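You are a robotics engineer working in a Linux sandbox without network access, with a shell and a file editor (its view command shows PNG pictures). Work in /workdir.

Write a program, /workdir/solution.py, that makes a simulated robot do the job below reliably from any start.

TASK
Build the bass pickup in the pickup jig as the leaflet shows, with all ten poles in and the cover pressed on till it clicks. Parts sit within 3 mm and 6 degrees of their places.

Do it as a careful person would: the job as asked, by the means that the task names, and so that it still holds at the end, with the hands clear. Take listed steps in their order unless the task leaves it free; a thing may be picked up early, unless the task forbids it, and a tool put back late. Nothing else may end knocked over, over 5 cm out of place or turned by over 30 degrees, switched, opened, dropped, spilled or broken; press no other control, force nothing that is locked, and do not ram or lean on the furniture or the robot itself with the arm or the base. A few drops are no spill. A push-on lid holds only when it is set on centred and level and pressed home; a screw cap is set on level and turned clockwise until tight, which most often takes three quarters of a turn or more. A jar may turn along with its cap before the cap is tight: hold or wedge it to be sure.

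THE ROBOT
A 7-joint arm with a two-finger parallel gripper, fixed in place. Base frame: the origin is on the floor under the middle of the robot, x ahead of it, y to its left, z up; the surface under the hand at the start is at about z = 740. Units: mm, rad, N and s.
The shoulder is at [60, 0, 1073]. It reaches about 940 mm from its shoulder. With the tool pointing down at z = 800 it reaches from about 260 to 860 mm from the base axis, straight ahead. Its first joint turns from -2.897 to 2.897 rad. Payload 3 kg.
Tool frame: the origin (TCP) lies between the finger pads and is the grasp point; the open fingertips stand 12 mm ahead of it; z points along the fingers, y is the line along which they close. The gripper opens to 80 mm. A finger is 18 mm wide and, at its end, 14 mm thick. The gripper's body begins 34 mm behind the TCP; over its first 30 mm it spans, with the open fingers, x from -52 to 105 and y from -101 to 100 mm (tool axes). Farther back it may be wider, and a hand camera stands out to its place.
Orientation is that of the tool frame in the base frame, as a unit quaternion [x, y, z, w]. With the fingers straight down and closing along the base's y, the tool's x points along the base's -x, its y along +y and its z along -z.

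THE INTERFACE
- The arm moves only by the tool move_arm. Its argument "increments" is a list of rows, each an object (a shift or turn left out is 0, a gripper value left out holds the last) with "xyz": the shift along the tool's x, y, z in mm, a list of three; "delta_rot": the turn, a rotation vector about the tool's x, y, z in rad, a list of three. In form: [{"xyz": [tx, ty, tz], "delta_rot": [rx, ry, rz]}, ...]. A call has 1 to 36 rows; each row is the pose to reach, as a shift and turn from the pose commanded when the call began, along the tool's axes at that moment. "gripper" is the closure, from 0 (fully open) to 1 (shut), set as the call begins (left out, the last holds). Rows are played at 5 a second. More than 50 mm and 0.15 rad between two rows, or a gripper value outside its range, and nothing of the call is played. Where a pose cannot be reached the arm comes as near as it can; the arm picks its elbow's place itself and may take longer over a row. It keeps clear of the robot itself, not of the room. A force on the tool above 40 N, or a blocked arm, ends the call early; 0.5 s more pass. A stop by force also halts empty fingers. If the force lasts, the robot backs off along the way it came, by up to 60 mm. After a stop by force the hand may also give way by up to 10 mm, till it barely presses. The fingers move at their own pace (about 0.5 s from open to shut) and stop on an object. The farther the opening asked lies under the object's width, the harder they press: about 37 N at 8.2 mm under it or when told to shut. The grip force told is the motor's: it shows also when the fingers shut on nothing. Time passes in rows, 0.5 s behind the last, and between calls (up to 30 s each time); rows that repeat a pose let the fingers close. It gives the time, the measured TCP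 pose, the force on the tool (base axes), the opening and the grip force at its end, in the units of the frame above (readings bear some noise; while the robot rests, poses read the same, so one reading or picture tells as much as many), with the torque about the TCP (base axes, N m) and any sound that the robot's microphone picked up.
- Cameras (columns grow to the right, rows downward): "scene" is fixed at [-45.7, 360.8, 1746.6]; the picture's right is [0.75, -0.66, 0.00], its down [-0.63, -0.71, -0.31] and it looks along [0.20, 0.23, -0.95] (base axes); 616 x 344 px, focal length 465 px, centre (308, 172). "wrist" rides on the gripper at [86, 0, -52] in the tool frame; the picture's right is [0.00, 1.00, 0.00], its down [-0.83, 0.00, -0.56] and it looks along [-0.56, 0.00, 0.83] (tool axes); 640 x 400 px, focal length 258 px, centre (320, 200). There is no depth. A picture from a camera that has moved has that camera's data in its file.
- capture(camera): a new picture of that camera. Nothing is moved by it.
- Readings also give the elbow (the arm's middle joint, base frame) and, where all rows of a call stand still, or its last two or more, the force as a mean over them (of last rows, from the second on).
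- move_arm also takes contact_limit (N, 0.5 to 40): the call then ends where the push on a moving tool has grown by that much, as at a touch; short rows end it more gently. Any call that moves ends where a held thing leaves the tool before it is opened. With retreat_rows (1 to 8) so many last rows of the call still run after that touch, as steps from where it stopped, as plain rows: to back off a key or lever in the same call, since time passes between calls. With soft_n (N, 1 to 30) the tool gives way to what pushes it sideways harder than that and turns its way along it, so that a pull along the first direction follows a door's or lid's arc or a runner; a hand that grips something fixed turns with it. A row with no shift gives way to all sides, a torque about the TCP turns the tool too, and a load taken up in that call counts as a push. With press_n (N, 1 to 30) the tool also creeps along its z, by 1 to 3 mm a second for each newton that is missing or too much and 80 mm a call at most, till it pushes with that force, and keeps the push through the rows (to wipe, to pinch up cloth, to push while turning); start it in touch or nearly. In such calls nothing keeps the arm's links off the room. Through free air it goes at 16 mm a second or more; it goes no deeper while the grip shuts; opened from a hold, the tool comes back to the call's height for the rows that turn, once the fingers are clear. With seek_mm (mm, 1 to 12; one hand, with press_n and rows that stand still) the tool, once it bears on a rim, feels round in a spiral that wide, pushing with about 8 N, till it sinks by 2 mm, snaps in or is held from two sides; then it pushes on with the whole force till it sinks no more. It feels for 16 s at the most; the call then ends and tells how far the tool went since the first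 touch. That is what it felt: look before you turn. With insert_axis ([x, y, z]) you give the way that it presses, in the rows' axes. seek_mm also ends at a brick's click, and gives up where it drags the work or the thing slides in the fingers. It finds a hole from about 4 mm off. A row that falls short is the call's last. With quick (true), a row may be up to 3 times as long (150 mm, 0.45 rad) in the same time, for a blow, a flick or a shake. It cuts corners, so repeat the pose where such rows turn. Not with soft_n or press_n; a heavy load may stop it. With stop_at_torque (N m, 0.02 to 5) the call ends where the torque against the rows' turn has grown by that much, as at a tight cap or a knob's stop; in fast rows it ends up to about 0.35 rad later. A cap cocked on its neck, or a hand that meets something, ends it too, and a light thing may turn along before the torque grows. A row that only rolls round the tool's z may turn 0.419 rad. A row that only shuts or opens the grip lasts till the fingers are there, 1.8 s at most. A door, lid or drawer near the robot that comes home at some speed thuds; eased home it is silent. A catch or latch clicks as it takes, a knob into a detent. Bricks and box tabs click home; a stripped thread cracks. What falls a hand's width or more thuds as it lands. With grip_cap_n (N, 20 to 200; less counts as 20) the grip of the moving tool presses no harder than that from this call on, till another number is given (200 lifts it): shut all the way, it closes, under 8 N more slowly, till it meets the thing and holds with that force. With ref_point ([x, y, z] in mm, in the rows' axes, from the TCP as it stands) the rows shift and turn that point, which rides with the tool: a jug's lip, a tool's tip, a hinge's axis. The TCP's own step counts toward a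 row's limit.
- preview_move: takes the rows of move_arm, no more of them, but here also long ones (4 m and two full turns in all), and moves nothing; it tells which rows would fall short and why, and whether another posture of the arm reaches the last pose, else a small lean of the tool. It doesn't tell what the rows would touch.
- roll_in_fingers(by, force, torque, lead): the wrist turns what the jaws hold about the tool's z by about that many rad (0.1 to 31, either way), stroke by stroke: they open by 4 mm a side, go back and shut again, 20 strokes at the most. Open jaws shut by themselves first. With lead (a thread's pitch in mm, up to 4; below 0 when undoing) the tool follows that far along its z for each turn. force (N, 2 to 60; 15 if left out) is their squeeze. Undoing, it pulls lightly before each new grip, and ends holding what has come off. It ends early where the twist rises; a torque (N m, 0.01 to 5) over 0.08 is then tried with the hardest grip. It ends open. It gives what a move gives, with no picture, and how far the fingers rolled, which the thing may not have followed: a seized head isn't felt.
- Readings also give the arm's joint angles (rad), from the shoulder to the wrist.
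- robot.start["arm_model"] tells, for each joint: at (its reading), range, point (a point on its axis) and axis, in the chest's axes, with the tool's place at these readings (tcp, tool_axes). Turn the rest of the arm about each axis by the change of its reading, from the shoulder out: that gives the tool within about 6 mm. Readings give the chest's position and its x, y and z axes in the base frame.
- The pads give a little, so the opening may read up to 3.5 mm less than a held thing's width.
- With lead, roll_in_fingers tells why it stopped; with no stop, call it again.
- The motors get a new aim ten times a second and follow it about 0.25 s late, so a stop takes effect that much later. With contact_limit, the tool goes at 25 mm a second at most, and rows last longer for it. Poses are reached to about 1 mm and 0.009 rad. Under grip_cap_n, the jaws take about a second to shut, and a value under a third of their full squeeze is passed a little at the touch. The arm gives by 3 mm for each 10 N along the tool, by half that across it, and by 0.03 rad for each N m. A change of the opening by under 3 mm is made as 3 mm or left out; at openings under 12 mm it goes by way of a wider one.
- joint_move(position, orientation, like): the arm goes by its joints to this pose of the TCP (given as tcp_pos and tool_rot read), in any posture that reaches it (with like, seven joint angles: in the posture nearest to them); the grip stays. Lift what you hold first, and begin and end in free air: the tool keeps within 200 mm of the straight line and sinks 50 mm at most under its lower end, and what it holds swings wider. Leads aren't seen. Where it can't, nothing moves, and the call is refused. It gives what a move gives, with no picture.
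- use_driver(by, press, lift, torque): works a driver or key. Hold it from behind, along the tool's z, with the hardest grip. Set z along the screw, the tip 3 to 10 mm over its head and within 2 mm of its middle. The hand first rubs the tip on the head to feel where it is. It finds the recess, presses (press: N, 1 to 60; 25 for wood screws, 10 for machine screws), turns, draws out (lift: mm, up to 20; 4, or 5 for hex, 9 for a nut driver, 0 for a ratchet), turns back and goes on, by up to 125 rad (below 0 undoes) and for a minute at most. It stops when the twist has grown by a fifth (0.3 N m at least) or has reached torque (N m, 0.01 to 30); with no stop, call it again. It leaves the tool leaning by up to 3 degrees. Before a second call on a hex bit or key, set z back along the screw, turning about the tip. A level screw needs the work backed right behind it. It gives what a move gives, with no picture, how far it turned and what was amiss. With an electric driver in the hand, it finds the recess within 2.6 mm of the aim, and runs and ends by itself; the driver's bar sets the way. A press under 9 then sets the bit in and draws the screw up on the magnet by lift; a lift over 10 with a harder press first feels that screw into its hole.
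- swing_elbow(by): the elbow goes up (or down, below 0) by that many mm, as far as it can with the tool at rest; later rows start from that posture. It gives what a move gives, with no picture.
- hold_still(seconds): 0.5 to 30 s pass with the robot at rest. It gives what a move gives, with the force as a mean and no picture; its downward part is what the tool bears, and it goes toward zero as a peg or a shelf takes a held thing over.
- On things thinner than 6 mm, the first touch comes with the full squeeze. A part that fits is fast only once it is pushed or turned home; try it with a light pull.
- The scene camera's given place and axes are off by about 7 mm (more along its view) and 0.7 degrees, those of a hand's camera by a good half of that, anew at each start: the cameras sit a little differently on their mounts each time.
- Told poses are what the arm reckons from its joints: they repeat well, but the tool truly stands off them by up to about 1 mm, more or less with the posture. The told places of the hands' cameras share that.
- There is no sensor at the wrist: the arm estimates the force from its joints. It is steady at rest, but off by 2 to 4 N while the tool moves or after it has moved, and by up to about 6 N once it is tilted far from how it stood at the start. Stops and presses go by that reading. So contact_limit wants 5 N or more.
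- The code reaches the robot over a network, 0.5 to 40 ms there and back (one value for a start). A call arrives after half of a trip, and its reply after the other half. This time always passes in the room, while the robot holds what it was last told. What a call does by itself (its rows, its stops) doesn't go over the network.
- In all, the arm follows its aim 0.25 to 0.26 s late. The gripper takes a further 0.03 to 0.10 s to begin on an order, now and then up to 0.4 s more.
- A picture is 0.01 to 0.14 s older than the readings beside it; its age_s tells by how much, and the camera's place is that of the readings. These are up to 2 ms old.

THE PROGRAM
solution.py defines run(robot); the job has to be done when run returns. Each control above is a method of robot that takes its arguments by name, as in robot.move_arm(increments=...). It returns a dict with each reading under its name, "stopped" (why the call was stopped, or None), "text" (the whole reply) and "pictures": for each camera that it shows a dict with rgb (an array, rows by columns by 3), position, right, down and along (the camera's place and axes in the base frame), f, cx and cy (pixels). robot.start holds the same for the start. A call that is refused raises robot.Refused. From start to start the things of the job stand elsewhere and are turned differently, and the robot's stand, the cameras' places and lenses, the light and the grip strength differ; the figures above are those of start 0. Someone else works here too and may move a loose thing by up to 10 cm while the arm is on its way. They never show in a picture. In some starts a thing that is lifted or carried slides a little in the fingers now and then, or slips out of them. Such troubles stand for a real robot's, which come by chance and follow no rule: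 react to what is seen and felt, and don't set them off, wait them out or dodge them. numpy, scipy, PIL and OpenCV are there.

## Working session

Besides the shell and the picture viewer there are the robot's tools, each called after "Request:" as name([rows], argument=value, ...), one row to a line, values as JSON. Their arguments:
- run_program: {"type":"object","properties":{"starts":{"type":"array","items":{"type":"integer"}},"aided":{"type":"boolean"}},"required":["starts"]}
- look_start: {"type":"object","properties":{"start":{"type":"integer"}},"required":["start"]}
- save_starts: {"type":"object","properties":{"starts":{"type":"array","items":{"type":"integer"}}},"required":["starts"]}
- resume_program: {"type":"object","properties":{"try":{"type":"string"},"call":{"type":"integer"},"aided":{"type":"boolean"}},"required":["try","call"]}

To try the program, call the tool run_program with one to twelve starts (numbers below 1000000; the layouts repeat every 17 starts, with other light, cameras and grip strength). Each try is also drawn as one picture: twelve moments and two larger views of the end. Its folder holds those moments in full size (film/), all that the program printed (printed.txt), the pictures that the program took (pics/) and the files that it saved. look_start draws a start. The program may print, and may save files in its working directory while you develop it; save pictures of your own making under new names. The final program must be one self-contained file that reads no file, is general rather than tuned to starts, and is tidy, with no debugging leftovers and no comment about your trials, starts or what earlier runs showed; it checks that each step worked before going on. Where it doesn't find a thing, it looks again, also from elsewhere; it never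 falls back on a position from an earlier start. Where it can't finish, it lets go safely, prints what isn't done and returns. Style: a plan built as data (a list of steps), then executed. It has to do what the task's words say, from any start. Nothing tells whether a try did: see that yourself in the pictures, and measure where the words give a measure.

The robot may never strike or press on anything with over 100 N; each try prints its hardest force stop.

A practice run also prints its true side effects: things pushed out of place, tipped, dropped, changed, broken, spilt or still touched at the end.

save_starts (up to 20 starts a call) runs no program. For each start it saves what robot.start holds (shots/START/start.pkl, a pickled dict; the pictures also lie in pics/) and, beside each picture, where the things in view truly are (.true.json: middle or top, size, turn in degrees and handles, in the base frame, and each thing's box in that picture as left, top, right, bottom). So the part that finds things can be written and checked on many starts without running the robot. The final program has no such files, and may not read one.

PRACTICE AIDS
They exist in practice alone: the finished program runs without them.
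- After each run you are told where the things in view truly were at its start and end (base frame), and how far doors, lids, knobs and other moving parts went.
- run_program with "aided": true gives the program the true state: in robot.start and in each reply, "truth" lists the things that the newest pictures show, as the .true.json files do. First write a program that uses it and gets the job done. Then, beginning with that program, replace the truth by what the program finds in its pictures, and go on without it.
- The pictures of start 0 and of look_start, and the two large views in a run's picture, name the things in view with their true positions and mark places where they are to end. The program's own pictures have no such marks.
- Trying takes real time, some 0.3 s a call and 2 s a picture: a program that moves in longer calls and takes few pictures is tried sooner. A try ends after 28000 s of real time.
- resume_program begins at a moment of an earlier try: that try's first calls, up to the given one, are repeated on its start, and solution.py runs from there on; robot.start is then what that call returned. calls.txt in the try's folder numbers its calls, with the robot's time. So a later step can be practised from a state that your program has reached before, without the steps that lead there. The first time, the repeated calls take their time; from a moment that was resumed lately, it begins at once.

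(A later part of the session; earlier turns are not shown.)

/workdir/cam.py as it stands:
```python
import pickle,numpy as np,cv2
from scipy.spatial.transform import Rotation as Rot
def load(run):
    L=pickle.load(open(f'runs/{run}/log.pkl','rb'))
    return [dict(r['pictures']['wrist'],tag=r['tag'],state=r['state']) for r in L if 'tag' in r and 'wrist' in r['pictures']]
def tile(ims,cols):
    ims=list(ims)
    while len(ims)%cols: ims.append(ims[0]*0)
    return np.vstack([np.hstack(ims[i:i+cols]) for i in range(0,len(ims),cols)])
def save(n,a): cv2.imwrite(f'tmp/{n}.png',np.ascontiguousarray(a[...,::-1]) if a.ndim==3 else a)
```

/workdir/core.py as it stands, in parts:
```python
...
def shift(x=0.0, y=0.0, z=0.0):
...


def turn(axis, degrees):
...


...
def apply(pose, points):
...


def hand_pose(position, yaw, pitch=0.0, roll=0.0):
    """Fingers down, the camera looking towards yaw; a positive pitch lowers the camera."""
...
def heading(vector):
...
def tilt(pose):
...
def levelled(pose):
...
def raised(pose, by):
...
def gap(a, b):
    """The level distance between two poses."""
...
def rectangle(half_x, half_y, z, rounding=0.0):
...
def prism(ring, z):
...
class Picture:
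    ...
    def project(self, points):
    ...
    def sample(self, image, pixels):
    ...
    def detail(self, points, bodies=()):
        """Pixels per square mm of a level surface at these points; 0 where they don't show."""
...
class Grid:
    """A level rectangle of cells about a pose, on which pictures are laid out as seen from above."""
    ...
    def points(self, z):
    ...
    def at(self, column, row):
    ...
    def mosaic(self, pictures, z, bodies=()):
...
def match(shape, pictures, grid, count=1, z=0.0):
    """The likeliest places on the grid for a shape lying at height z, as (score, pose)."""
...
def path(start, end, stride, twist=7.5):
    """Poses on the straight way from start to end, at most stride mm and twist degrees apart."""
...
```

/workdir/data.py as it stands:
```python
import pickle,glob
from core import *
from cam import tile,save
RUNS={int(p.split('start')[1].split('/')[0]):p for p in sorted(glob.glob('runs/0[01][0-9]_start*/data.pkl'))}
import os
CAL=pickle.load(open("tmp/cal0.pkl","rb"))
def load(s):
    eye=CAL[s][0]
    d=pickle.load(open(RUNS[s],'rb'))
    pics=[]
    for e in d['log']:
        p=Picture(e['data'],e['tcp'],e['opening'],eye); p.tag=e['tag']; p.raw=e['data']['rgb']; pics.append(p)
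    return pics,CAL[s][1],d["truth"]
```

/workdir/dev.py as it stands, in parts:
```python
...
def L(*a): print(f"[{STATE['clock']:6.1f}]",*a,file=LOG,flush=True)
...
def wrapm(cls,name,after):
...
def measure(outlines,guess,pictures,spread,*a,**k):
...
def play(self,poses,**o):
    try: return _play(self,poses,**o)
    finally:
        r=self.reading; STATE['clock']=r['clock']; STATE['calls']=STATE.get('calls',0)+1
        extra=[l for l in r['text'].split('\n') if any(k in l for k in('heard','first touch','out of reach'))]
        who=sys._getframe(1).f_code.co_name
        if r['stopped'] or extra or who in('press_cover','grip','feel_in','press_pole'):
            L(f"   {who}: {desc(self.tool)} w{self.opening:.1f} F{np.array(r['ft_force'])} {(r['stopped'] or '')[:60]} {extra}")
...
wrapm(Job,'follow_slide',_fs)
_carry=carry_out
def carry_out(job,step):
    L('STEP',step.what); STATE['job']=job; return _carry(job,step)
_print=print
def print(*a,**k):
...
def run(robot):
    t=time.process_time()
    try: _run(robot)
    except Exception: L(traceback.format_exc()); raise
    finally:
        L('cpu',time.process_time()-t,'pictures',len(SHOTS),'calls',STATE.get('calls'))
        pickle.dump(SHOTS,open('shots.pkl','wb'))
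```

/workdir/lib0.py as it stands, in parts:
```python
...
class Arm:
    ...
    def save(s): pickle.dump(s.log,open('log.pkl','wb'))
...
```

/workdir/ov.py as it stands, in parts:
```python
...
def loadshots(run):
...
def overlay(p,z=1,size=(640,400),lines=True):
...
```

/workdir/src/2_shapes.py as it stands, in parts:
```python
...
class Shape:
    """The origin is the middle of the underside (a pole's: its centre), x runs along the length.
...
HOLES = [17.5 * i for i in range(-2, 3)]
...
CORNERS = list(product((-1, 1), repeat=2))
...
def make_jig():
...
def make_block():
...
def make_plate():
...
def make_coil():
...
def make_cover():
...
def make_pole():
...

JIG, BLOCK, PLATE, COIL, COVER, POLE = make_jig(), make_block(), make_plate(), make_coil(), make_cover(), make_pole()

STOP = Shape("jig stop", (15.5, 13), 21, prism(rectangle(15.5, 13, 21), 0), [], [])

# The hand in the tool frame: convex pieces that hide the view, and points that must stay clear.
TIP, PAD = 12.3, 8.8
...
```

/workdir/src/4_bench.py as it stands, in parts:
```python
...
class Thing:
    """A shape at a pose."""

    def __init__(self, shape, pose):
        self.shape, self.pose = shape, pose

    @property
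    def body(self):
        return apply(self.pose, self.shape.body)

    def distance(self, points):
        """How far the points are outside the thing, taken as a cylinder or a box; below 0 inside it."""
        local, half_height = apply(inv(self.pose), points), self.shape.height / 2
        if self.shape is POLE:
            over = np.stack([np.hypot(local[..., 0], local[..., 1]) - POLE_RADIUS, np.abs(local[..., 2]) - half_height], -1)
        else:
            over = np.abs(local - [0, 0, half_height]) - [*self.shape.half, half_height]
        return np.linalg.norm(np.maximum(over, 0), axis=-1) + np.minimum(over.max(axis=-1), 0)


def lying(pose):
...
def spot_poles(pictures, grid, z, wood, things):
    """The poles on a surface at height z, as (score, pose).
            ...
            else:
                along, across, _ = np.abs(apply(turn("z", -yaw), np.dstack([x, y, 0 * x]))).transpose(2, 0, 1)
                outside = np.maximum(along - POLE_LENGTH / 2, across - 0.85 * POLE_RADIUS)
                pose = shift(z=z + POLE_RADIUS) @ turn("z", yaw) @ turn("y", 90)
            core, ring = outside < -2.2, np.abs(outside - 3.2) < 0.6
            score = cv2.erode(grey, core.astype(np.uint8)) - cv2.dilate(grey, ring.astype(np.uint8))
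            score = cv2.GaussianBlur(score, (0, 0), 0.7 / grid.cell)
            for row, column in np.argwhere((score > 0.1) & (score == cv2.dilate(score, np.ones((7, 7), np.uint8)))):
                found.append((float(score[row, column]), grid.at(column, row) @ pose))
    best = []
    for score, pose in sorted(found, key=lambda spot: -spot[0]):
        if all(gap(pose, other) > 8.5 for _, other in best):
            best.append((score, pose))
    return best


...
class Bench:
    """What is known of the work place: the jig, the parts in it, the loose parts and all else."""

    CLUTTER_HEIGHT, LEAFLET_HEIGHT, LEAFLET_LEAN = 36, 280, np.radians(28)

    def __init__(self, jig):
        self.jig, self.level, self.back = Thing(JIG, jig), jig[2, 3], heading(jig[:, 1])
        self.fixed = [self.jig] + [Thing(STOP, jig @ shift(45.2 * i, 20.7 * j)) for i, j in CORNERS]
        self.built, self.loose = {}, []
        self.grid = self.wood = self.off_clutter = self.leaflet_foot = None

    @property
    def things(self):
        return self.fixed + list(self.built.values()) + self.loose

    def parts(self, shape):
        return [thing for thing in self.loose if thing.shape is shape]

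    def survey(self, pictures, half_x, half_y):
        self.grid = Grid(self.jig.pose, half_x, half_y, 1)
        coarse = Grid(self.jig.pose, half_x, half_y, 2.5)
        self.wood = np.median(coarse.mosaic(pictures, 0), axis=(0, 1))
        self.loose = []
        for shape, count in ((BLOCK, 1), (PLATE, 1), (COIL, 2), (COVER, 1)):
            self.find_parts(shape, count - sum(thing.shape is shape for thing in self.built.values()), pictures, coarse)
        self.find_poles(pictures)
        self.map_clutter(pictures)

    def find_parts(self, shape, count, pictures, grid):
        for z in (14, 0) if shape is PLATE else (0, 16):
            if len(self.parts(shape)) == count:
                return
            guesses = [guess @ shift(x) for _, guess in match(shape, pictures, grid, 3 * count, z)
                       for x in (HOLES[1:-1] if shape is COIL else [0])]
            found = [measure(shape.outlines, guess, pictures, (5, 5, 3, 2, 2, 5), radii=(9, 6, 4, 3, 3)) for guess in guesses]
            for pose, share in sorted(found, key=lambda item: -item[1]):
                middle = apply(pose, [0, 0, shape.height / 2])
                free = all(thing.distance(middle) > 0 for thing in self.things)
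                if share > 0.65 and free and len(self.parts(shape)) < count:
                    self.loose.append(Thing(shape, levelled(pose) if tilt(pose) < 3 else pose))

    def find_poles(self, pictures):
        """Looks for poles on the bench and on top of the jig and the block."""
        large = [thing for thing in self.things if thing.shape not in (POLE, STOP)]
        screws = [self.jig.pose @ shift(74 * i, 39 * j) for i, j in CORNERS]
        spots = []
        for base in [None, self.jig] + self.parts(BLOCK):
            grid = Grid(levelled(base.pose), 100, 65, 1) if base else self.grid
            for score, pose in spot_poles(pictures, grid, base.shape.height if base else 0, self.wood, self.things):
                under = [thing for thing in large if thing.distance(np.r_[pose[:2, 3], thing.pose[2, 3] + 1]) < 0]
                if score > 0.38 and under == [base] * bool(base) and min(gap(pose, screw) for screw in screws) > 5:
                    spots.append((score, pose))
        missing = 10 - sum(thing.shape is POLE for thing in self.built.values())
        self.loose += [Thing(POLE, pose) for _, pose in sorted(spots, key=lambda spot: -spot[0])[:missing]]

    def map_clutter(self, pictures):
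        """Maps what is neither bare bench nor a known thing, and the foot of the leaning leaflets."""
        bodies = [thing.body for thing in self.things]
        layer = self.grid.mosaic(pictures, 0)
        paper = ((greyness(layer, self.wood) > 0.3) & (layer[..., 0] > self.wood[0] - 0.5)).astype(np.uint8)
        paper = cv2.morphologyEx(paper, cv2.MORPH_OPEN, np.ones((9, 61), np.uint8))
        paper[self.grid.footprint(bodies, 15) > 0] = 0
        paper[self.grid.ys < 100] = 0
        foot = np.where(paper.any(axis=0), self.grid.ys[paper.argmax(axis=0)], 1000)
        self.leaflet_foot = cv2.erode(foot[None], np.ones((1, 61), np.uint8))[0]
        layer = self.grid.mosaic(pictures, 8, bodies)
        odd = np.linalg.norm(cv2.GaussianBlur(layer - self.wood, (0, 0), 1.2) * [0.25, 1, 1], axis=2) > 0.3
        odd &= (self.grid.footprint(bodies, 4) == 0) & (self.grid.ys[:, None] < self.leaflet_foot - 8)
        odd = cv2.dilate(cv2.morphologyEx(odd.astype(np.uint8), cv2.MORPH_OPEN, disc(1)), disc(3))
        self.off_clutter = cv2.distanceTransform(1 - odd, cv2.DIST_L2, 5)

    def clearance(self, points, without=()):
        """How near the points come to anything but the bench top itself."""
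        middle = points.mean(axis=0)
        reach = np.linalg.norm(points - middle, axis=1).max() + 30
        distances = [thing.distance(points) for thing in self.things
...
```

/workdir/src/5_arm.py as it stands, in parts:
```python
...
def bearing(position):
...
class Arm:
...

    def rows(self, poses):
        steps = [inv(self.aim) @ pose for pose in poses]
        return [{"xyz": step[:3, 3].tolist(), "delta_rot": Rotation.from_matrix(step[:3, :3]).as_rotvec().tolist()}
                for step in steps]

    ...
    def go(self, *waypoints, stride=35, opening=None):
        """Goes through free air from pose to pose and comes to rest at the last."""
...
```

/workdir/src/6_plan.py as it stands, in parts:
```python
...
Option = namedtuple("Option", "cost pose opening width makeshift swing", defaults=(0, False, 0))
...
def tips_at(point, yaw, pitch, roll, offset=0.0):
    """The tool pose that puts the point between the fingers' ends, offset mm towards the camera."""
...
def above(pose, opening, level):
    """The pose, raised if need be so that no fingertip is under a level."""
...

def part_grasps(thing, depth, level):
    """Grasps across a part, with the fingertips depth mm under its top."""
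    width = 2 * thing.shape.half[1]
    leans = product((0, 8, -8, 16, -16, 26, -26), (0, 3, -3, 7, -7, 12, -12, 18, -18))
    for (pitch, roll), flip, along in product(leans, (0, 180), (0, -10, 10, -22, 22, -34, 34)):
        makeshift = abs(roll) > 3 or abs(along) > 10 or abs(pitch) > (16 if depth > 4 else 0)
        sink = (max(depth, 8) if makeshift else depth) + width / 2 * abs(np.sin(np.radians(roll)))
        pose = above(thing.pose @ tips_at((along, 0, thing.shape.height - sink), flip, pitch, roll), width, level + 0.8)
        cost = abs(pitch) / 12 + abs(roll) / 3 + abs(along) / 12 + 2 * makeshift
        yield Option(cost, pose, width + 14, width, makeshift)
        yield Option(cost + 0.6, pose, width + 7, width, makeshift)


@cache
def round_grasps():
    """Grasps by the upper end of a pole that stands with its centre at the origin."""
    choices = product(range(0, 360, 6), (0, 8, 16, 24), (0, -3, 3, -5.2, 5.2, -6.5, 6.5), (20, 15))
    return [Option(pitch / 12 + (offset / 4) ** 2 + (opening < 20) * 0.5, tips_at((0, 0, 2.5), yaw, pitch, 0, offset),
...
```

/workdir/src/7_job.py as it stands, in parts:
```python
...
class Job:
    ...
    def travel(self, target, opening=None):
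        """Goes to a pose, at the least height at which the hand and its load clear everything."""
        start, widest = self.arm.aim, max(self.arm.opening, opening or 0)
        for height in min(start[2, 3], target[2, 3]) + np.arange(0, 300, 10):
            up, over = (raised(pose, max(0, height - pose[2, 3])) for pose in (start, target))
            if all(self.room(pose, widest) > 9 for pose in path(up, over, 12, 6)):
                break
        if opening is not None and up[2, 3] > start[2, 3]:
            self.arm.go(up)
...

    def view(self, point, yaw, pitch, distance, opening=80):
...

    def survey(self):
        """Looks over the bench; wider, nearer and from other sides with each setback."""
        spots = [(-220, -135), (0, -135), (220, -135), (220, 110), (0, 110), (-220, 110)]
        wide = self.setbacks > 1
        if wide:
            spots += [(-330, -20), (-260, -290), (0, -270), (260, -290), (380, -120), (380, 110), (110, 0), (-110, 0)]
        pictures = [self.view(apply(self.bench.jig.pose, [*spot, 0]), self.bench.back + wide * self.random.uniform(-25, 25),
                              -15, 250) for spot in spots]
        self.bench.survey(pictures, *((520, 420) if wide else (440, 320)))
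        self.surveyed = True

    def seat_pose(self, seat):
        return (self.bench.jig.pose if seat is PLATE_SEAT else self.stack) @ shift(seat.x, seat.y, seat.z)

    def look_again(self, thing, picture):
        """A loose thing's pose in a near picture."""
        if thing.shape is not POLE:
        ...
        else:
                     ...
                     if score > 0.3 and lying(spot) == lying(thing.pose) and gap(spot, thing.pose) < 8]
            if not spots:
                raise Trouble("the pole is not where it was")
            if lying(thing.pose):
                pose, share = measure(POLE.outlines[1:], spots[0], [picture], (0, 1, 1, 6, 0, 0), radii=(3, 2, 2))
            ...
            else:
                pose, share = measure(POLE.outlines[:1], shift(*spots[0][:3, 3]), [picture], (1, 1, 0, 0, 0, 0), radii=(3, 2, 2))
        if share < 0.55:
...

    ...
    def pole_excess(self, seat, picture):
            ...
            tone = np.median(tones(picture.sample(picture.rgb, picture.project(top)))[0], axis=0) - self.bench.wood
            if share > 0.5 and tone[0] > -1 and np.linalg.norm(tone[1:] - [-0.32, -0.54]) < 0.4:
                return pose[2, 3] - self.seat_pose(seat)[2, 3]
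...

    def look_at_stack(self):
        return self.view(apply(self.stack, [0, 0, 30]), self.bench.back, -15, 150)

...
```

```bash
cd /workdir && cat > tmp/t1.py <<'E'
import sys; sys.path.insert(0,'.')
from ov import *
P=loadshots('014_start1')
print([(i,p.who) for i,p in enumerate(P) if p.who!='view' and i>100])
ims=[overlay(P[22],1.5),overlay(P[15],1,lines=False)]
save('a',tile(ims,2))
E
python3 tmp/t1.py
```

```text
[(101, 'line_up'), (102, 'fit_pole'), (103, 'pick'), (104, 'pick'), (105, 'line_up'), (106, 'fit_pole'), (107, 'pick'), (108, 'pick'), (109, 'line_up'), (110, 'fit_pole'), (111, 'pick'), (112, 'pick'), (113, 'line_up'), (114, 'fit_pole'), (115, 'pick'), (123, 'pick'), (124, 'pick'), (125, 'line_up'), (126, 'fit_pole'), (127, 'pick'), (135, 'pick'), (151, 'pick'), (167, 'pick'), (183, 'pick'), (184, 'pick'), (185, 'pick'), (186, 'line_up'), (187, 'line_up'), (188, 'fit_pole'), (189, 'pick'), (190, 'pick'), (191, 'line_up'), (192, 'fit_pole'), (193, 'pick'), (194, 'pick'), (195, 'line_up'), (196, 'fit_pole')]
```

View /workdir/tmp/a.png

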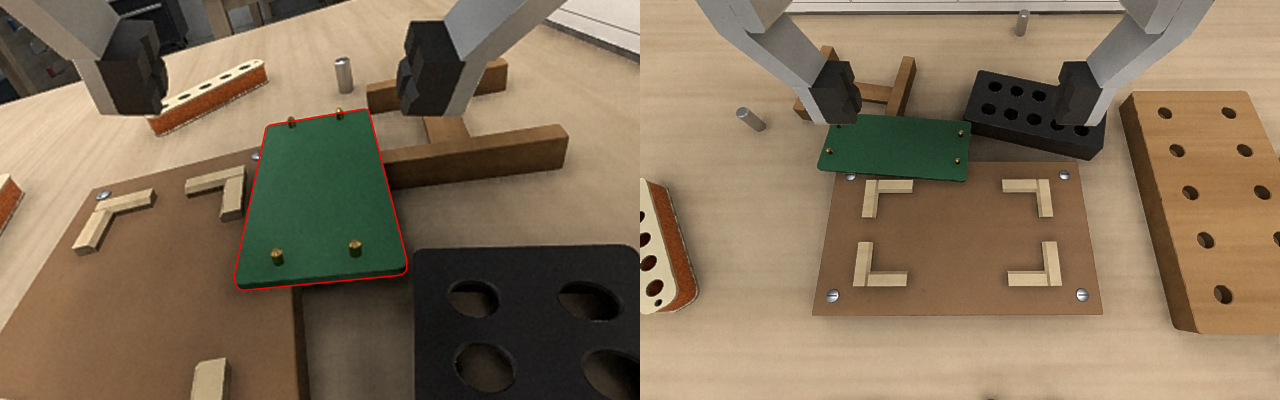

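```bash
cd /workdir && ls runs/014_start1 | head; sed -n '200,203p' runs/014_start1/calls.txt | cut -c1-300; python3 - <<'E'
import pickle,json,glob
S=pickle.load(open('runs/014_start1/shots.pkl','rb'))
seen={}
for s in S:
    for t in s['truth'] or []: seen.setdefault(t['name'],t)
for k,t in seen.items(): print(k,t['size'],t.get('foot_top_z'))
st=pickle.load(open('shots/3/start.pkl','rb')); print([k for k in st]); 
for j in st['arm_model']['joints'] if 'joints' in st['arm_model'] else [st['arm_model']]: print(j)
E
grep -h "joint" runs/009_start3/printed.txt runs/010_start1/printed.txt 2>/dev/null | head -3; grep cpu runs/014*/log.txt
```

```text
calls.txt
film
film.png
log.txt
pics
printed.txt
shots.pkl
solution.py
200 411.2 s capture
201 415.0 s move_arm
202 417.1 s move_arm
203 418.5 s move_arm
green baseplate [104.0, 50.0, 8.0] [754.0, 762.0]
wound bass coil [98.0, 22.0, 15.0] [740.0, 755.0]
pole piece [10.0, 10.0, 20.0] [740.0, 760.0]
black bass cover [104.0, 50.0, 17.0] [740.0, 757.0]
drilled pole block [90.0, 170.0, 18.0] [740.0, 758.0]
baseplate rest [82.0, 68.0, 14.0] [740.0, 754.0]
bass pickup leaflet [420.0, 193.0, 265.0] [740.0, 1005.0]
control pot [24.0, 34.0, 34.0] [740.0, 773.0]
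control plate [166.0, 34.0, 2.0] [754.0, 756.0]
plate rest [122.0, 56.0, 14.0] [740.0, 754.0]
knob board [110.0, 150.0, 25.0] [740.0, 765.0]
control plate leaflet [420.0, 193.0, 265.0] [740.0, 1005.0]
['stopped', 'text', 'clock', 'tcp_pos', 'tool_rot', 'ft_force', 'wrist_torque', 'grip_width', 'grip_force', 'joint angles', 'elbow', 'chest position', 'chest axes', 'pictures', 'arm_model']
{'at': [0.02932, -0.551, 0.00785, 2.78101, 0.00524, 0.91193, 0.03351], 'range': [[-2.86234, 2.86234], [-1.72788, 1.72788], [-2.86234, 2.86234], [0.10472, 3.03687], [-2.86234, 2.86234], [-0.57596, 3.12414], [-3.64774, 2.07694]], 'point': [[60.0, 0.0, 0.0], [60.0, 0.0, 0.0], [-105.3, -4.9, 269.2], [-35.1, -2.1, 312.4], [318.8, 9.9, 142.4], [318.8, 9.9, 142.4], [406.7, 12.8, 35.4]], 'axis': [[0.0, 0.0, 1.0], [-0.0294, 0.9996, 0.0], [-0.5233, -0.0154, 0.852], [-0.036, 0.9993, -0.0041], [0.79, 0.026, -0.6126], [-0.0328, 0.9995, 0.0], [-0.0004, 0.0, -1.0]], 'slides': [False, False, False, False, False, False, False], 'tcp': [406.6, 12.8, -64.6], 'tool_axes': [[-1.0, 0.0007, 0.0004], [0.0007, 1.0, 0.0], [-0.0004, 0.0, -1.0]]}
runs/014_start1/log.txt:[1324.4] cpu 235.054716262 pictures 294 calls 392
runs/014_start3/log.txt:[ 833.2] cpu 112.526539513 pictures 193 calls 267
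```

```bash
cd /workdir && cat > tmp/t1.py <<'E'
import sys,json,glob; sys.path.insert(0,'.')
from ov import *
P=loadshots('014_start3')
g=Grid(shift(750.9,69.9,739.3)@turn('z',-84),60,50,0.2)
ims=[]
for i in (23,24,25,20):
    p=P[i]; pts=g.points(14); d=p.detail(pts).mean()
    if d>0.2:
        im=p.sample(p.raw,p.project(pts))
        for k in range(0,601,50): im[::6,k]=(255,0,0)
        for k in range(0,501,50): im[k,::6]=(255,0,0)
        ims.append(im); print(i,d)
save('a',tile(ims[:2],2))
for s in range(17):
    f=glob.glob(f'shots/{s}/pics/*scene.true.json')
    if f:
        T=json.load(open(f[0]))['things']; print(s,sorted(int(t['centre'][2]) for t in T if t['name']=='pole piece'),end='; ')
E
python3 tmp/t1.py
```

```text
24 0.71162665
25 0.7608051
0 [750]; 1 [750, 750, 750, 750, 750, 750, 750]; 2 [750, 750, 750, 750, 750, 750, 750, 750, 750]; 3 [750, 750, 750, 750, 750, 750, 750, 750, 750, 750]; 4 [745, 750, 750, 750, 750, 750, 750, 750]; 5 [750, 750]; 6 [750, 750, 750, 750, 750, 750, 750, 750, 750, 750]; 7 [745, 750, 750, 750, 750, 750, 750, 750, 750]; 8 [750, 750, 750, 750, 750, 750, 750, 750]; 9 [750, 750, 750, 750, 750, 750, 750, 750]; 10 [750, 750, 750, 750, 750, 750, 750, 750]; 11 [745, 745, 750, 750, 750, 750, 750, 750, 750, 750]; 12 [750, 750, 750, 750, 750, 750, 750, 750, 750, 750]; 13 [750, 750, 750, 750, 750, 750, 750, 750, 750]; 14 [745, 750, 750, 750, 750, 750, 750, 750, 750]; 15 [750, 750, 750, 750, 750, 750, 750, 750, 750, 750]; 16 [750, 750, 750, 750, 750]; 
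```

View /workdir/tmp/a.png

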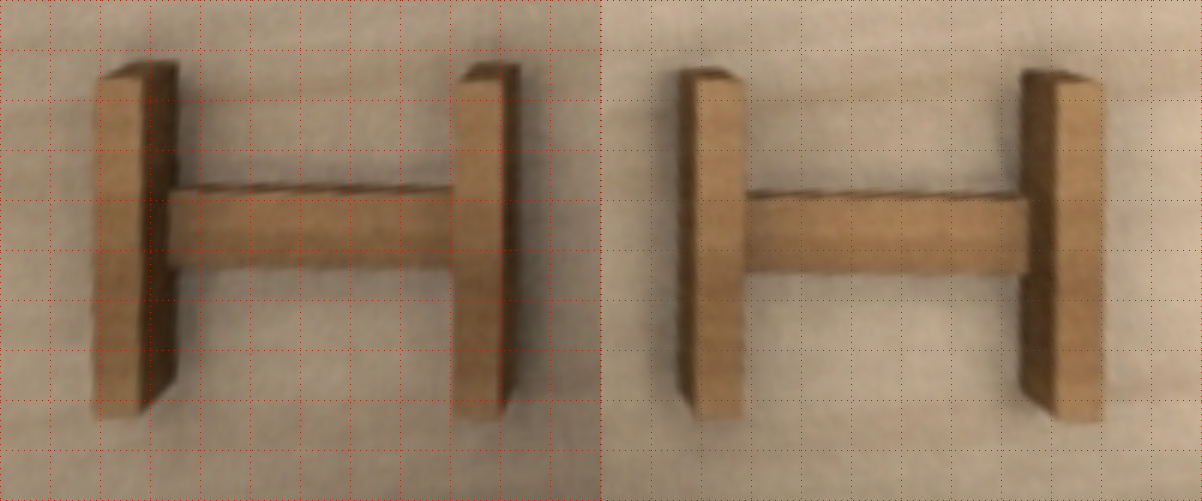

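```bash
cd /workdir && python3 - <<'E'
def sub(p,pairs):
    s=open(p).read()
    for a,b in pairs:
        assert s.count(a)==1,(p,a,s.count(a))
        s=s.replace(a,b)
    open(p,'w').write(s)
def cut(p,a,b,new):
    s=open(p).read(); i=s.index(a); j=s.index(b,i) if b else len(s); open(p,'w').write(s[:i]+new+s[j:])
open('edit.py','w').write('''def sub(p,pairs):
    s=open(p).read()
    for a,b in pairs:
        assert s.count(a)==1,(p,a,s.count(a))
        s=s.replace(a,b)
    open(p,'w').write(s)
def cut(p,a,b,new):
    s=open(p).read(); i=s.index(a); j=s.index(b,i) if b else len(s); open(p,'w').write(s[:i]+new+s[j:])
''')
sub('src/2_shapes.py',[('''STOP = Shape("jig stop", (15.5, 13), 21, prism(rectangle(15.5, 13, 21), 0), [], [])
''','''
def make_bar(name, half_x, half_y, height):
    return Shape(name, (half_x, half_y), height, prism(rectangle(half_x, half_y, height), 0), [], [])


JIG, BLOCK, PLATE, COIL, COVER, POLE = make_jig(), make_block(), make_plate(), make_coil(), make_cover(), make_pole()
STOP, RAIL, TIE = make_bar("jig stop", 15.5, 13, 21), make_bar("rest's rail", 5, 34, 14), make_bar("rest's tie", 31, 8, 4)
'''),('''JIG, BLOCK, PLATE, COIL, COVER, POLE = make_jig(), make_block(), make_plate(), make_coil(), make_cover(), make_pole()


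def make_bar''','def make_bar')])
sub('src/4_bench.py',[('''                found.append((float(score[row, column]), grid.at(column, row) @ pose))
''','''                spot = grid.at(column, row) @ pose
                found.append((float(score[row, column]), spot if lying(spot) else shift(*spot[:3, 3])))
''')])
cut('src/4_bench.py','    CLUTTER_HEIGHT, LEAFLET','    def map_clutter','''    CLUTTER_HEIGHT, LEAFLET_HEIGHT, LEAFLET_LEAN = 36, 280, np.radians(28)
    PARTS = {BLOCK: 1, PLATE: 1, COIL: 2, COVER: 1, POLE: 10}

    def __init__(self, jig):
        self.jig, self.level, self.back = Thing(JIG, jig), jig[2, 3], heading(jig[:, 1])
        self.fixed = [self.jig] + [Thing(STOP, jig @ shift(45.2 * i, 20.7 * j)) for i, j in CORNERS]
        self.built, self.loose, self.rest, self.no_poles = {}, [], [], []
        self.grid = self.wood = self.off_clutter = self.leaflet_foot = None

    @property
    def things(self):
        return self.fixed + self.rest + list(self.built.values()) + self.loose

    def parts(self, shape):
        return [thing for thing in self.loose if thing.shape is shape]

    def missing(self, shape):
        return self.PARTS[shape] - sum(thing.shape is shape for thing in self.things)

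    def survey(self, pictures, half_x, half_y):
        """Finds all that lies loose within a rectangle about the jig."""
        self.grid = Grid(self.jig.pose, half_x, half_y, 1)
        coarse = Grid(self.jig.pose, half_x, half_y, 2.5)
        self.wood = np.median(coarse.mosaic(pictures, 0), axis=(0, 1))
        self.loose = []
        for shape in (BLOCK, PLATE, COIL, COVER):
            self.find_parts(shape, pictures, coarse)
        for plate in self.parts(PLATE):
            if not self.rest and abs(plate.pose[2, 3] - self.level - RAIL.height) < 3:
                foot = shift(*plate.pose[:2, 3], self.level) @ turn("z", heading(plate.pose[:, 0]))
                self.rest = [Thing(RAIL, foot @ shift(-36)), Thing(RAIL, foot @ shift(36)), Thing(TIE, foot)]
        self.find_poles(pictures)
        self.map_clutter(pictures)

    def find_parts(self, shape, pictures, grid):
        """Looks for the missing parts of a shape on the bench, then on top of other things."""
        for z in (14, 0, 22) if shape is PLATE else (0, 16, 8, 24, 34):
            if not self.missing(shape):
                return
            guesses = [guess @ shift(x) for _, guess in match(shape, pictures, grid, 3 * self.PARTS[shape], z)
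                       for x in (HOLES[1:-1] if shape is COIL else [0])]
            found = [measure(shape.outlines, guess, pictures, (5, 5, 3, 4, 3, 5), radii=(9, 6, 4, 3, 3)) for guess in guesses]
            for pose, share in sorted(found, key=lambda item: -item[1]):
                middle = apply(pose, [0, 0, shape.height / 2])
                if share > 0.65 and self.missing(shape) and all(thing.distance(middle) > 0 for thing in self.things):
                    self.loose.append(Thing(shape, levelled(pose) if tilt(pose) < 3 else pose))

    def find_poles(self, pictures):
        """Looks for the missing poles on the bench and on top of the jig, the block and the coils."""
        bases = [thing for thing in self.things if thing.shape in (JIG, BLOCK, COIL)]
        screws = [self.jig.pose @ shift(74 * i, 39 * j) for i, j in CORNERS]
        spots = []
        for base in [None] + bases:
            grid = Grid(levelled(base.pose), 100, 65, 1) if base else self.grid
            for score, pose in spot_poles(pictures, grid, base.shape.height if base else 0, self.wood, self.things):
                under = [thing for thing in bases if thing.distance(np.r_[pose[:2, 3], thing.pose[2, 3] + 1]) < 0.5]
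                known = screws + [thing.pose for thing in self.things if thing.shape is POLE and not lying(pose)]
                if max(under, key=lambda thing: thing.body[:, 2].max(), default=None) is base:
                    if min(gap(pose, other) for other in known) > 5:
                        spots.append((score - 0.1 * sum(gap(pose, other) < 10 for other in self.no_poles), pose))
        for score, pose in sorted(spots, key=lambda spot: -spot[0]):
            if score > 0.38 and self.missing(POLE) and all(gap(pose, pole.pose) > 8.5 for pole in self.parts(POLE)):
                self.loose.append(Thing(POLE, pose))

''')
cut('src/6_plan.py','def part_grasps','@cache','''def part_grasps(thing, depth, level):
    """Grasps across a part, with the fingertips depth mm under its top or, second best, less."""
    width, height = 2 * thing.shape.half[1], thing.shape.height
    leans = product((0, 8, -8, 16, -16, 26, -26), (0, 3, -3, 7, -7, 12, -12, 18, -18))
    for (pitch, roll), flip, along in product(leans, (0, 180), (0, -10, 10, -22, 22, -34, 34)):
        makeshift = abs(roll) > 3 or abs(along) > 10 or abs(pitch) > (16 if depth > 4 else 0)
        for sink, extra in ((max(depth, 8) if makeshift else depth, 0), (min(3.8, height - 0.9), 1.5)):
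            slant = width / 2 * abs(np.sin(np.radians(roll)))
            wanted = thing.pose @ tips_at((along, 0, height - sink - slant), flip, pitch, roll)
            pose = above(wanted, width, level + 0.8)
            if sink + PAD * abs(np.sin(np.radians(pitch))) - (pose - wanted)[2, 3] > 1.5:
                cost = abs(pitch) / 12 + abs(roll) / 3 + abs(along) / 12 + 2 * makeshift + extra
                yield Option(cost, pose, width + 14, width, makeshift)
                yield Option(cost + 0.6, pose, width + 7, width, makeshift)


''')
cut('src/7_job.py','    def survey(self):','    def seat_pose','''    def survey(self):
        """Looks over the bench, and farther out while anything is missing; after setbacks from other sides."""
        near = [(-220, -135), (0, -135), (220, -135), (220, 110), (0, 110), (-220, 110)]
        far = [(-330, -20), (-260, -290), (0, -270), (260, -290), (380, -120), (380, 110), (110, 0), (-110, 0)]
        pictures, scatter = [], 25 * (self.setbacks > 1)
        for spots, half_sides in ((near, (440, 320)), (far, (520, 420))):
            for spot in spots:
                u, v, yaw = self.random.uniform(-scatter, scatter, 3)
                pictures.append(self.view(apply(self.bench.jig.pose @ shift(u, v), [*spot, 0]), self.bench.back + yaw, -15, 250))
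            self.bench.survey(pictures, *half_sides)
            if not any(self.bench.missing(shape) for shape in (PLATE, COIL, COVER, POLE)):
                break
        self.surveyed = True

''')
sub('src/7_job.py',[('''            if not spots:
                raise''','''            if not spots:
                self.bench.no_poles.append(thing.pose)
                raise'''),
("measure(POLE.outlines[:1], shift(*spots[0][:3, 3]), [picture]","measure(POLE.outlines[:1], spots[0], [picture]"),
("self.bench.back, -15, 150)","self.bench.back, 5, 135)"),
("            if share > 0.5 and tone[0] > -1","            if share > 0.4 and tone[0] > -1"),
('''        start, widest = self.arm.aim, max(self.arm.opening, opening or 0)
''','''        if self.arm.twisted and not self.held:
            self.arm.go(raised(self.arm.aim, max(self.bench.level + 170 - self.arm.aim[2, 3], 0)))
            self.arm.untwist(hand_pose(apply(self.bench.jig.pose, [0, -20, 200]), self.bench.back))
        start, widest = self.arm.aim, max(self.arm.opening, opening or 0)
''')])
sub('src/5_arm.py',[('''    def rows(self, poses):''','''    @property
    def twisted(self):
        """Whether the first and the third joint have wound against each other."""
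        return abs(self.reading["joint angles"][2]) > 1.0

    def untwist(self, pose):
        """Goes to a pose in free air, ending in the plain posture."""
        like = [np.radians(bearing(pose[:3, 3])), 0.2, 0, 2.0, 0, 0.9, 0]
        self.reading = self.robot.joint_move(position=pose[:3, 3].tolist(), like=like,
                                             orientation=Rotation.from_matrix(pose[:3, :3]).as_quat().tolist())
        self.aim = self.tool

    def rows(self, poses):''')])
sub('dev.py',[("L('STEP',step.what);","L('STEP',step.what,np.array(job.arm.reading['joint angles']).round(1));"),
("_carry=carry_out","wrapm(Arm,'untwist',lambda s,r,p:L('  UNTWIST',np.array(s.reading['joint angles']),s.reading['text'][:100].replace('\\n',' ')))\n_carry=carry_out"),
("        extra=[l for l","        STATE.setdefault('J',[]).append((r['clock'],*r['joint angles'],*r['tcp_pos']))\n        extra=[l for l"),
("        pickle.dump(SHOTS","        np.save('joints.npy',np.array(STATE.get('J',[])))\n        pickle.dump(SHOTS")])
E
./build.sh dev.py; cat t_plan.py | head -30; sed -n 1,12p t_sv.py
```

```text
from data import *
import time,sys
B={}
for s in sorted(RUNS):
    pics,J,T=load(s)
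    sv=[p for p in pics if p.tag in('survey',)]
    t0=time.time(); b=Bench(levelled(J)); b.survey(sv,440,300); B[s]=b
    print(s,[(t.shape.name[:5],round(t.pose[2,3].item()-740,1)) for t in b.loose if t.shape is not POLE],len(b.parts(POLE)),round(time.time()-t0,1))
    txt=''; t0=time.time()
    for t in list(b.loose):
        if t.shape is BLOCK: continue
        opts=part_grasps(t,{PLATE:4.8,COIL:4,COVER:10}[t.shape],b.level) if t.shape is not POLE else lying_grasps(t) if lying(t.pose) else standing_grasps(t)
        o=next(ranked(opts,lambda o:tightness(b,o,[t])),None)
        if o is None: txt+=f' {t.shape.name[:5]}:NONE'; continue
        z=o.pose[:3,2]; pitch=-np.degrees(np.arcsin(o.pose[2,0])); roll=np.degrees(np.arcsin(o.pose[2,1]))
        txt+=f' {"L" if lying(t.pose) else ""}{t.shape.name[:2]}:{o.cost:.1f}'+(f'(p{pitch:.0f} r{roll:.0f} c{b.clearance(fingers_at(o.pose,o.opening),[t]):.1f} s{strain(o.pose):.1f})' if o.cost>.3 else '')
        if t.shape in(PLATE,COIL): b.loose.remove(t)
    print('   ',txt,round(time.time()-t0,1))
from data import *
import time,sys
np.set_printoptions(precision=2,suppress=True,linewidth=170)
NM={'baseplate':'green baseplate','coil':'wound bass coil','cover':'black bass cover','pole block':'drilled pole block','pole':'pole piece'}
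def draw(b,sv):
    l=b.grid.mosaic(sv,8); mix=np.array([[1 / 3, 3, 0], [1 / 3, -3, 3], [1 / 3, 0, -3]])
    im=np.clip(np.exp(l@inv(mix))-10,0,255).astype(np.uint8)
    im[b.off_clutter==0]=im[b.off_clutter==0]//2+np.array([120,0,0],np.uint8)
    for t in b.things: cv2.polylines(im,[cv2.convexHull(b.grid.cells(t.body).round().astype(np.int32))],True,(0,0,255),1)
    for c,f in enumerate(b.leaflet_foot):
        r=int(f-b.grid.ys[0])
        if r<len(im): im[r-1:r+1,c]=(0,255,0)
```

```bash
cd /workdir && timeout 500 python3 t_plan.py 2>&1 | cut -c1-260 | tail -20
```

```text
0 [('pole ', -0.2), ('basep', 14.4), ('coil', -0.3), ('coil', 0.5), ('cover', 0.6)] 10 6.8
     ba:0.4(p0 r0 c22.2 s0.0) co:0.0 co:0.0 co:7.7(p0 r-12 c22.5 s0.7) po:0.6(p0 r0 c3.1 s0.0) po:0.0 po:2.2(p0 r0 c3.4 s0.0) po:0.0 po:0.3(p0 r0 c4.1 s0.0) po:0.0 po:0.2 po:0.2 po:0.7(p8 r0 c12.4 s0.0) po:1.3(p16 r0 c7.8 s0.0) 1.4
1 [('pole ', -0.5), ('basep', 13.7), ('coil', 0.1), ('coil', -0.5), ('cover', 0.1)] 10 6.2
     ba:0.0 co:0.0 co:0.0 co:1.5(p0 r0 c2.3 s0.0) po:0.3 po:0.0 po:0.0 po:0.0 po:0.0 po:0.0 po:0.0 po:0.0 po:1.2(p8 r0 c30.0 s0.2) po:1.3(p16 r0 c22.4 s0.0) 0.6
2 [('pole ', -0.4), ('basep', 13.6), ('coil', -0.1), ('coil', -0.1), ('cover', -0.4)] 10 6.2
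     ba:0.0 co:0.0 co:0.0 co:0.9(p0 r0 c30.0 s0.0) po:1.2(p0 r0 c2.8 s0.0) pole:NONE po:0.3(p0 r0 c4.1 s0.0) po:0.0 po:0.9(p0 r0 c4.1 s0.0) po:0.0 po:0.7(p8 r0 c16.5 s0.0) po:0.0 po:0.0 po:0.7(p8 r0 c25.2 s0.0) 1.9
3 [('pole ', -0.7), ('basep', 13.5), ('coil', -0.2), ('coil', -0.3), ('cover', -0.2)] 10 6.0
     ba:2.3(p0 r-3 c22.2 s0.0) co:0.0 co:0.0 co:0.0 po:0.0 po:0.0 po:0.0 po:0.0 po:0.0 po:0.0 po:0.0 po:0.0 po:0.0 po:0.3(p0 r0 c30.0 s0.2) 0.5
4 [('pole ', -0.5), ('basep', 14.2), ('coil', 0.2), ('coil', 0.2), ('cover', 0.1)] 10 6.1
     ba:0.0 co:0.0 co:0.0 co:1.6(p0 r0 c5.6 s0.0) po:0.0 po:0.0 po:0.7(p8 r0 c30.0 s0.0) po:0.0 po:0.0 po:0.5(p0 r0 c3.3 s0.0) po:0.2 po:0.0 po:0.3(p0 r0 c27.1 s0.2) Lpo:4.8(p22 r0 c2.3 s0.0) 0.7
5 [('pole ', -1.3), ('basep', 13.1), ('coil', -0.5), ('coil', -0.1), ('cover', -1.1)] 10 6.0
     ba:0.1 co:0.0 co:9.5(p8 r-18 c22.2 s0.0) co:3.6(p0 r-3 c30.0 s0.0) po:0.3(p0 r0 c4.2 s0.0) po:0.0 po:1.1(p0 r0 c3.2 s0.0) po:0.0 po:0.0 po:0.0 po:4.5(p8 r0 c1.9 s0.0) po:0.0 po:0.7(p8 r0 c10.8 s0.0) po:0.8(p8 r0 c16.1 s0.1) 1.9
7 [('pole ', -0.8), ('basep', 13.3), ('coil', 0.2), ('coil', 0.1), ('cover', -1.1)] 10 6.1
     ba:0.0 co:0.0 co:0.0 co:1.4(p8 r0 c30.0 s0.0) po:0.7(p0 r0 c5.7 s0.0) po:0.0 po:0.0 po:0.0 po:0.0 po:0.4(p0 r0 c4.0 s0.0) po:0.7(p8 r0 c22.9 s0.0) po:0.0 po:0.7(p8 r0 c9.2 s0.0) Lpo:4.1(p22 r0 c5.4 s0.0) 0.9
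11 [('pole ', -0.7), ('basep', 13.0), ('coil', 0.0), ('coil', -0.1), ('cover', -0.4)] 10 6.0
     ba:0.5(p0 r0 c22.2 s0.0) co:0.0 co:3.3(p16 r0 c30.0 s0.0) co:0.0 po:0.0 po:0.0 po:0.0 po:0.0 po:0.0 po:0.0 po:0.0 Lpo:3.6(p22 r0 c9.7 s0.0) po:0.0 Lpo:4.2(p22 r0 c10.7 s0.0) 0.5
12 [('pole ', -0.9), ('basep', 13.7), ('coil', -0.5), ('coil', -0.0), ('cover', -0.4)] 10 6.1
     ba:3.8(p16 r-3 c20.2 s0.7) co:0.0 co:0.0 co:0.7(p0 r0 c13.9 s0.4) po:0.0 po:0.0 po:0.0 po:0.0 po:1.3(p16 r0 c8.9 s0.0) po:1.8(p0 r0 c1.8 s0.0) po:0.0 po:0.0 po:2.1(p24 r0 c19.7 s0.0) po:2.4(p24 r0 c15.3 s0.2) 1.0
14 [('pole ', -1.0), ('basep', 13.0), ('coil', -0.2), ('coil', 0.3), ('cover', -1.3)] 10 6.3
     ba:0.4(p0 r0 c22.2 s0.0) co:0.0 co:0.0 co:0.0 po:0.0 po:0.4(p0 r0 c4.0 s0.0) po:0.1 po:0.0 po:0.0 po:0.0 po:0.0 Lpo:17.1(p12 r10 c0.8 s0.0) po:0.7(p8 r0 c30.0 s0.0) po:1.3(p16 r0 c26.3 s0.0) 0.9
```

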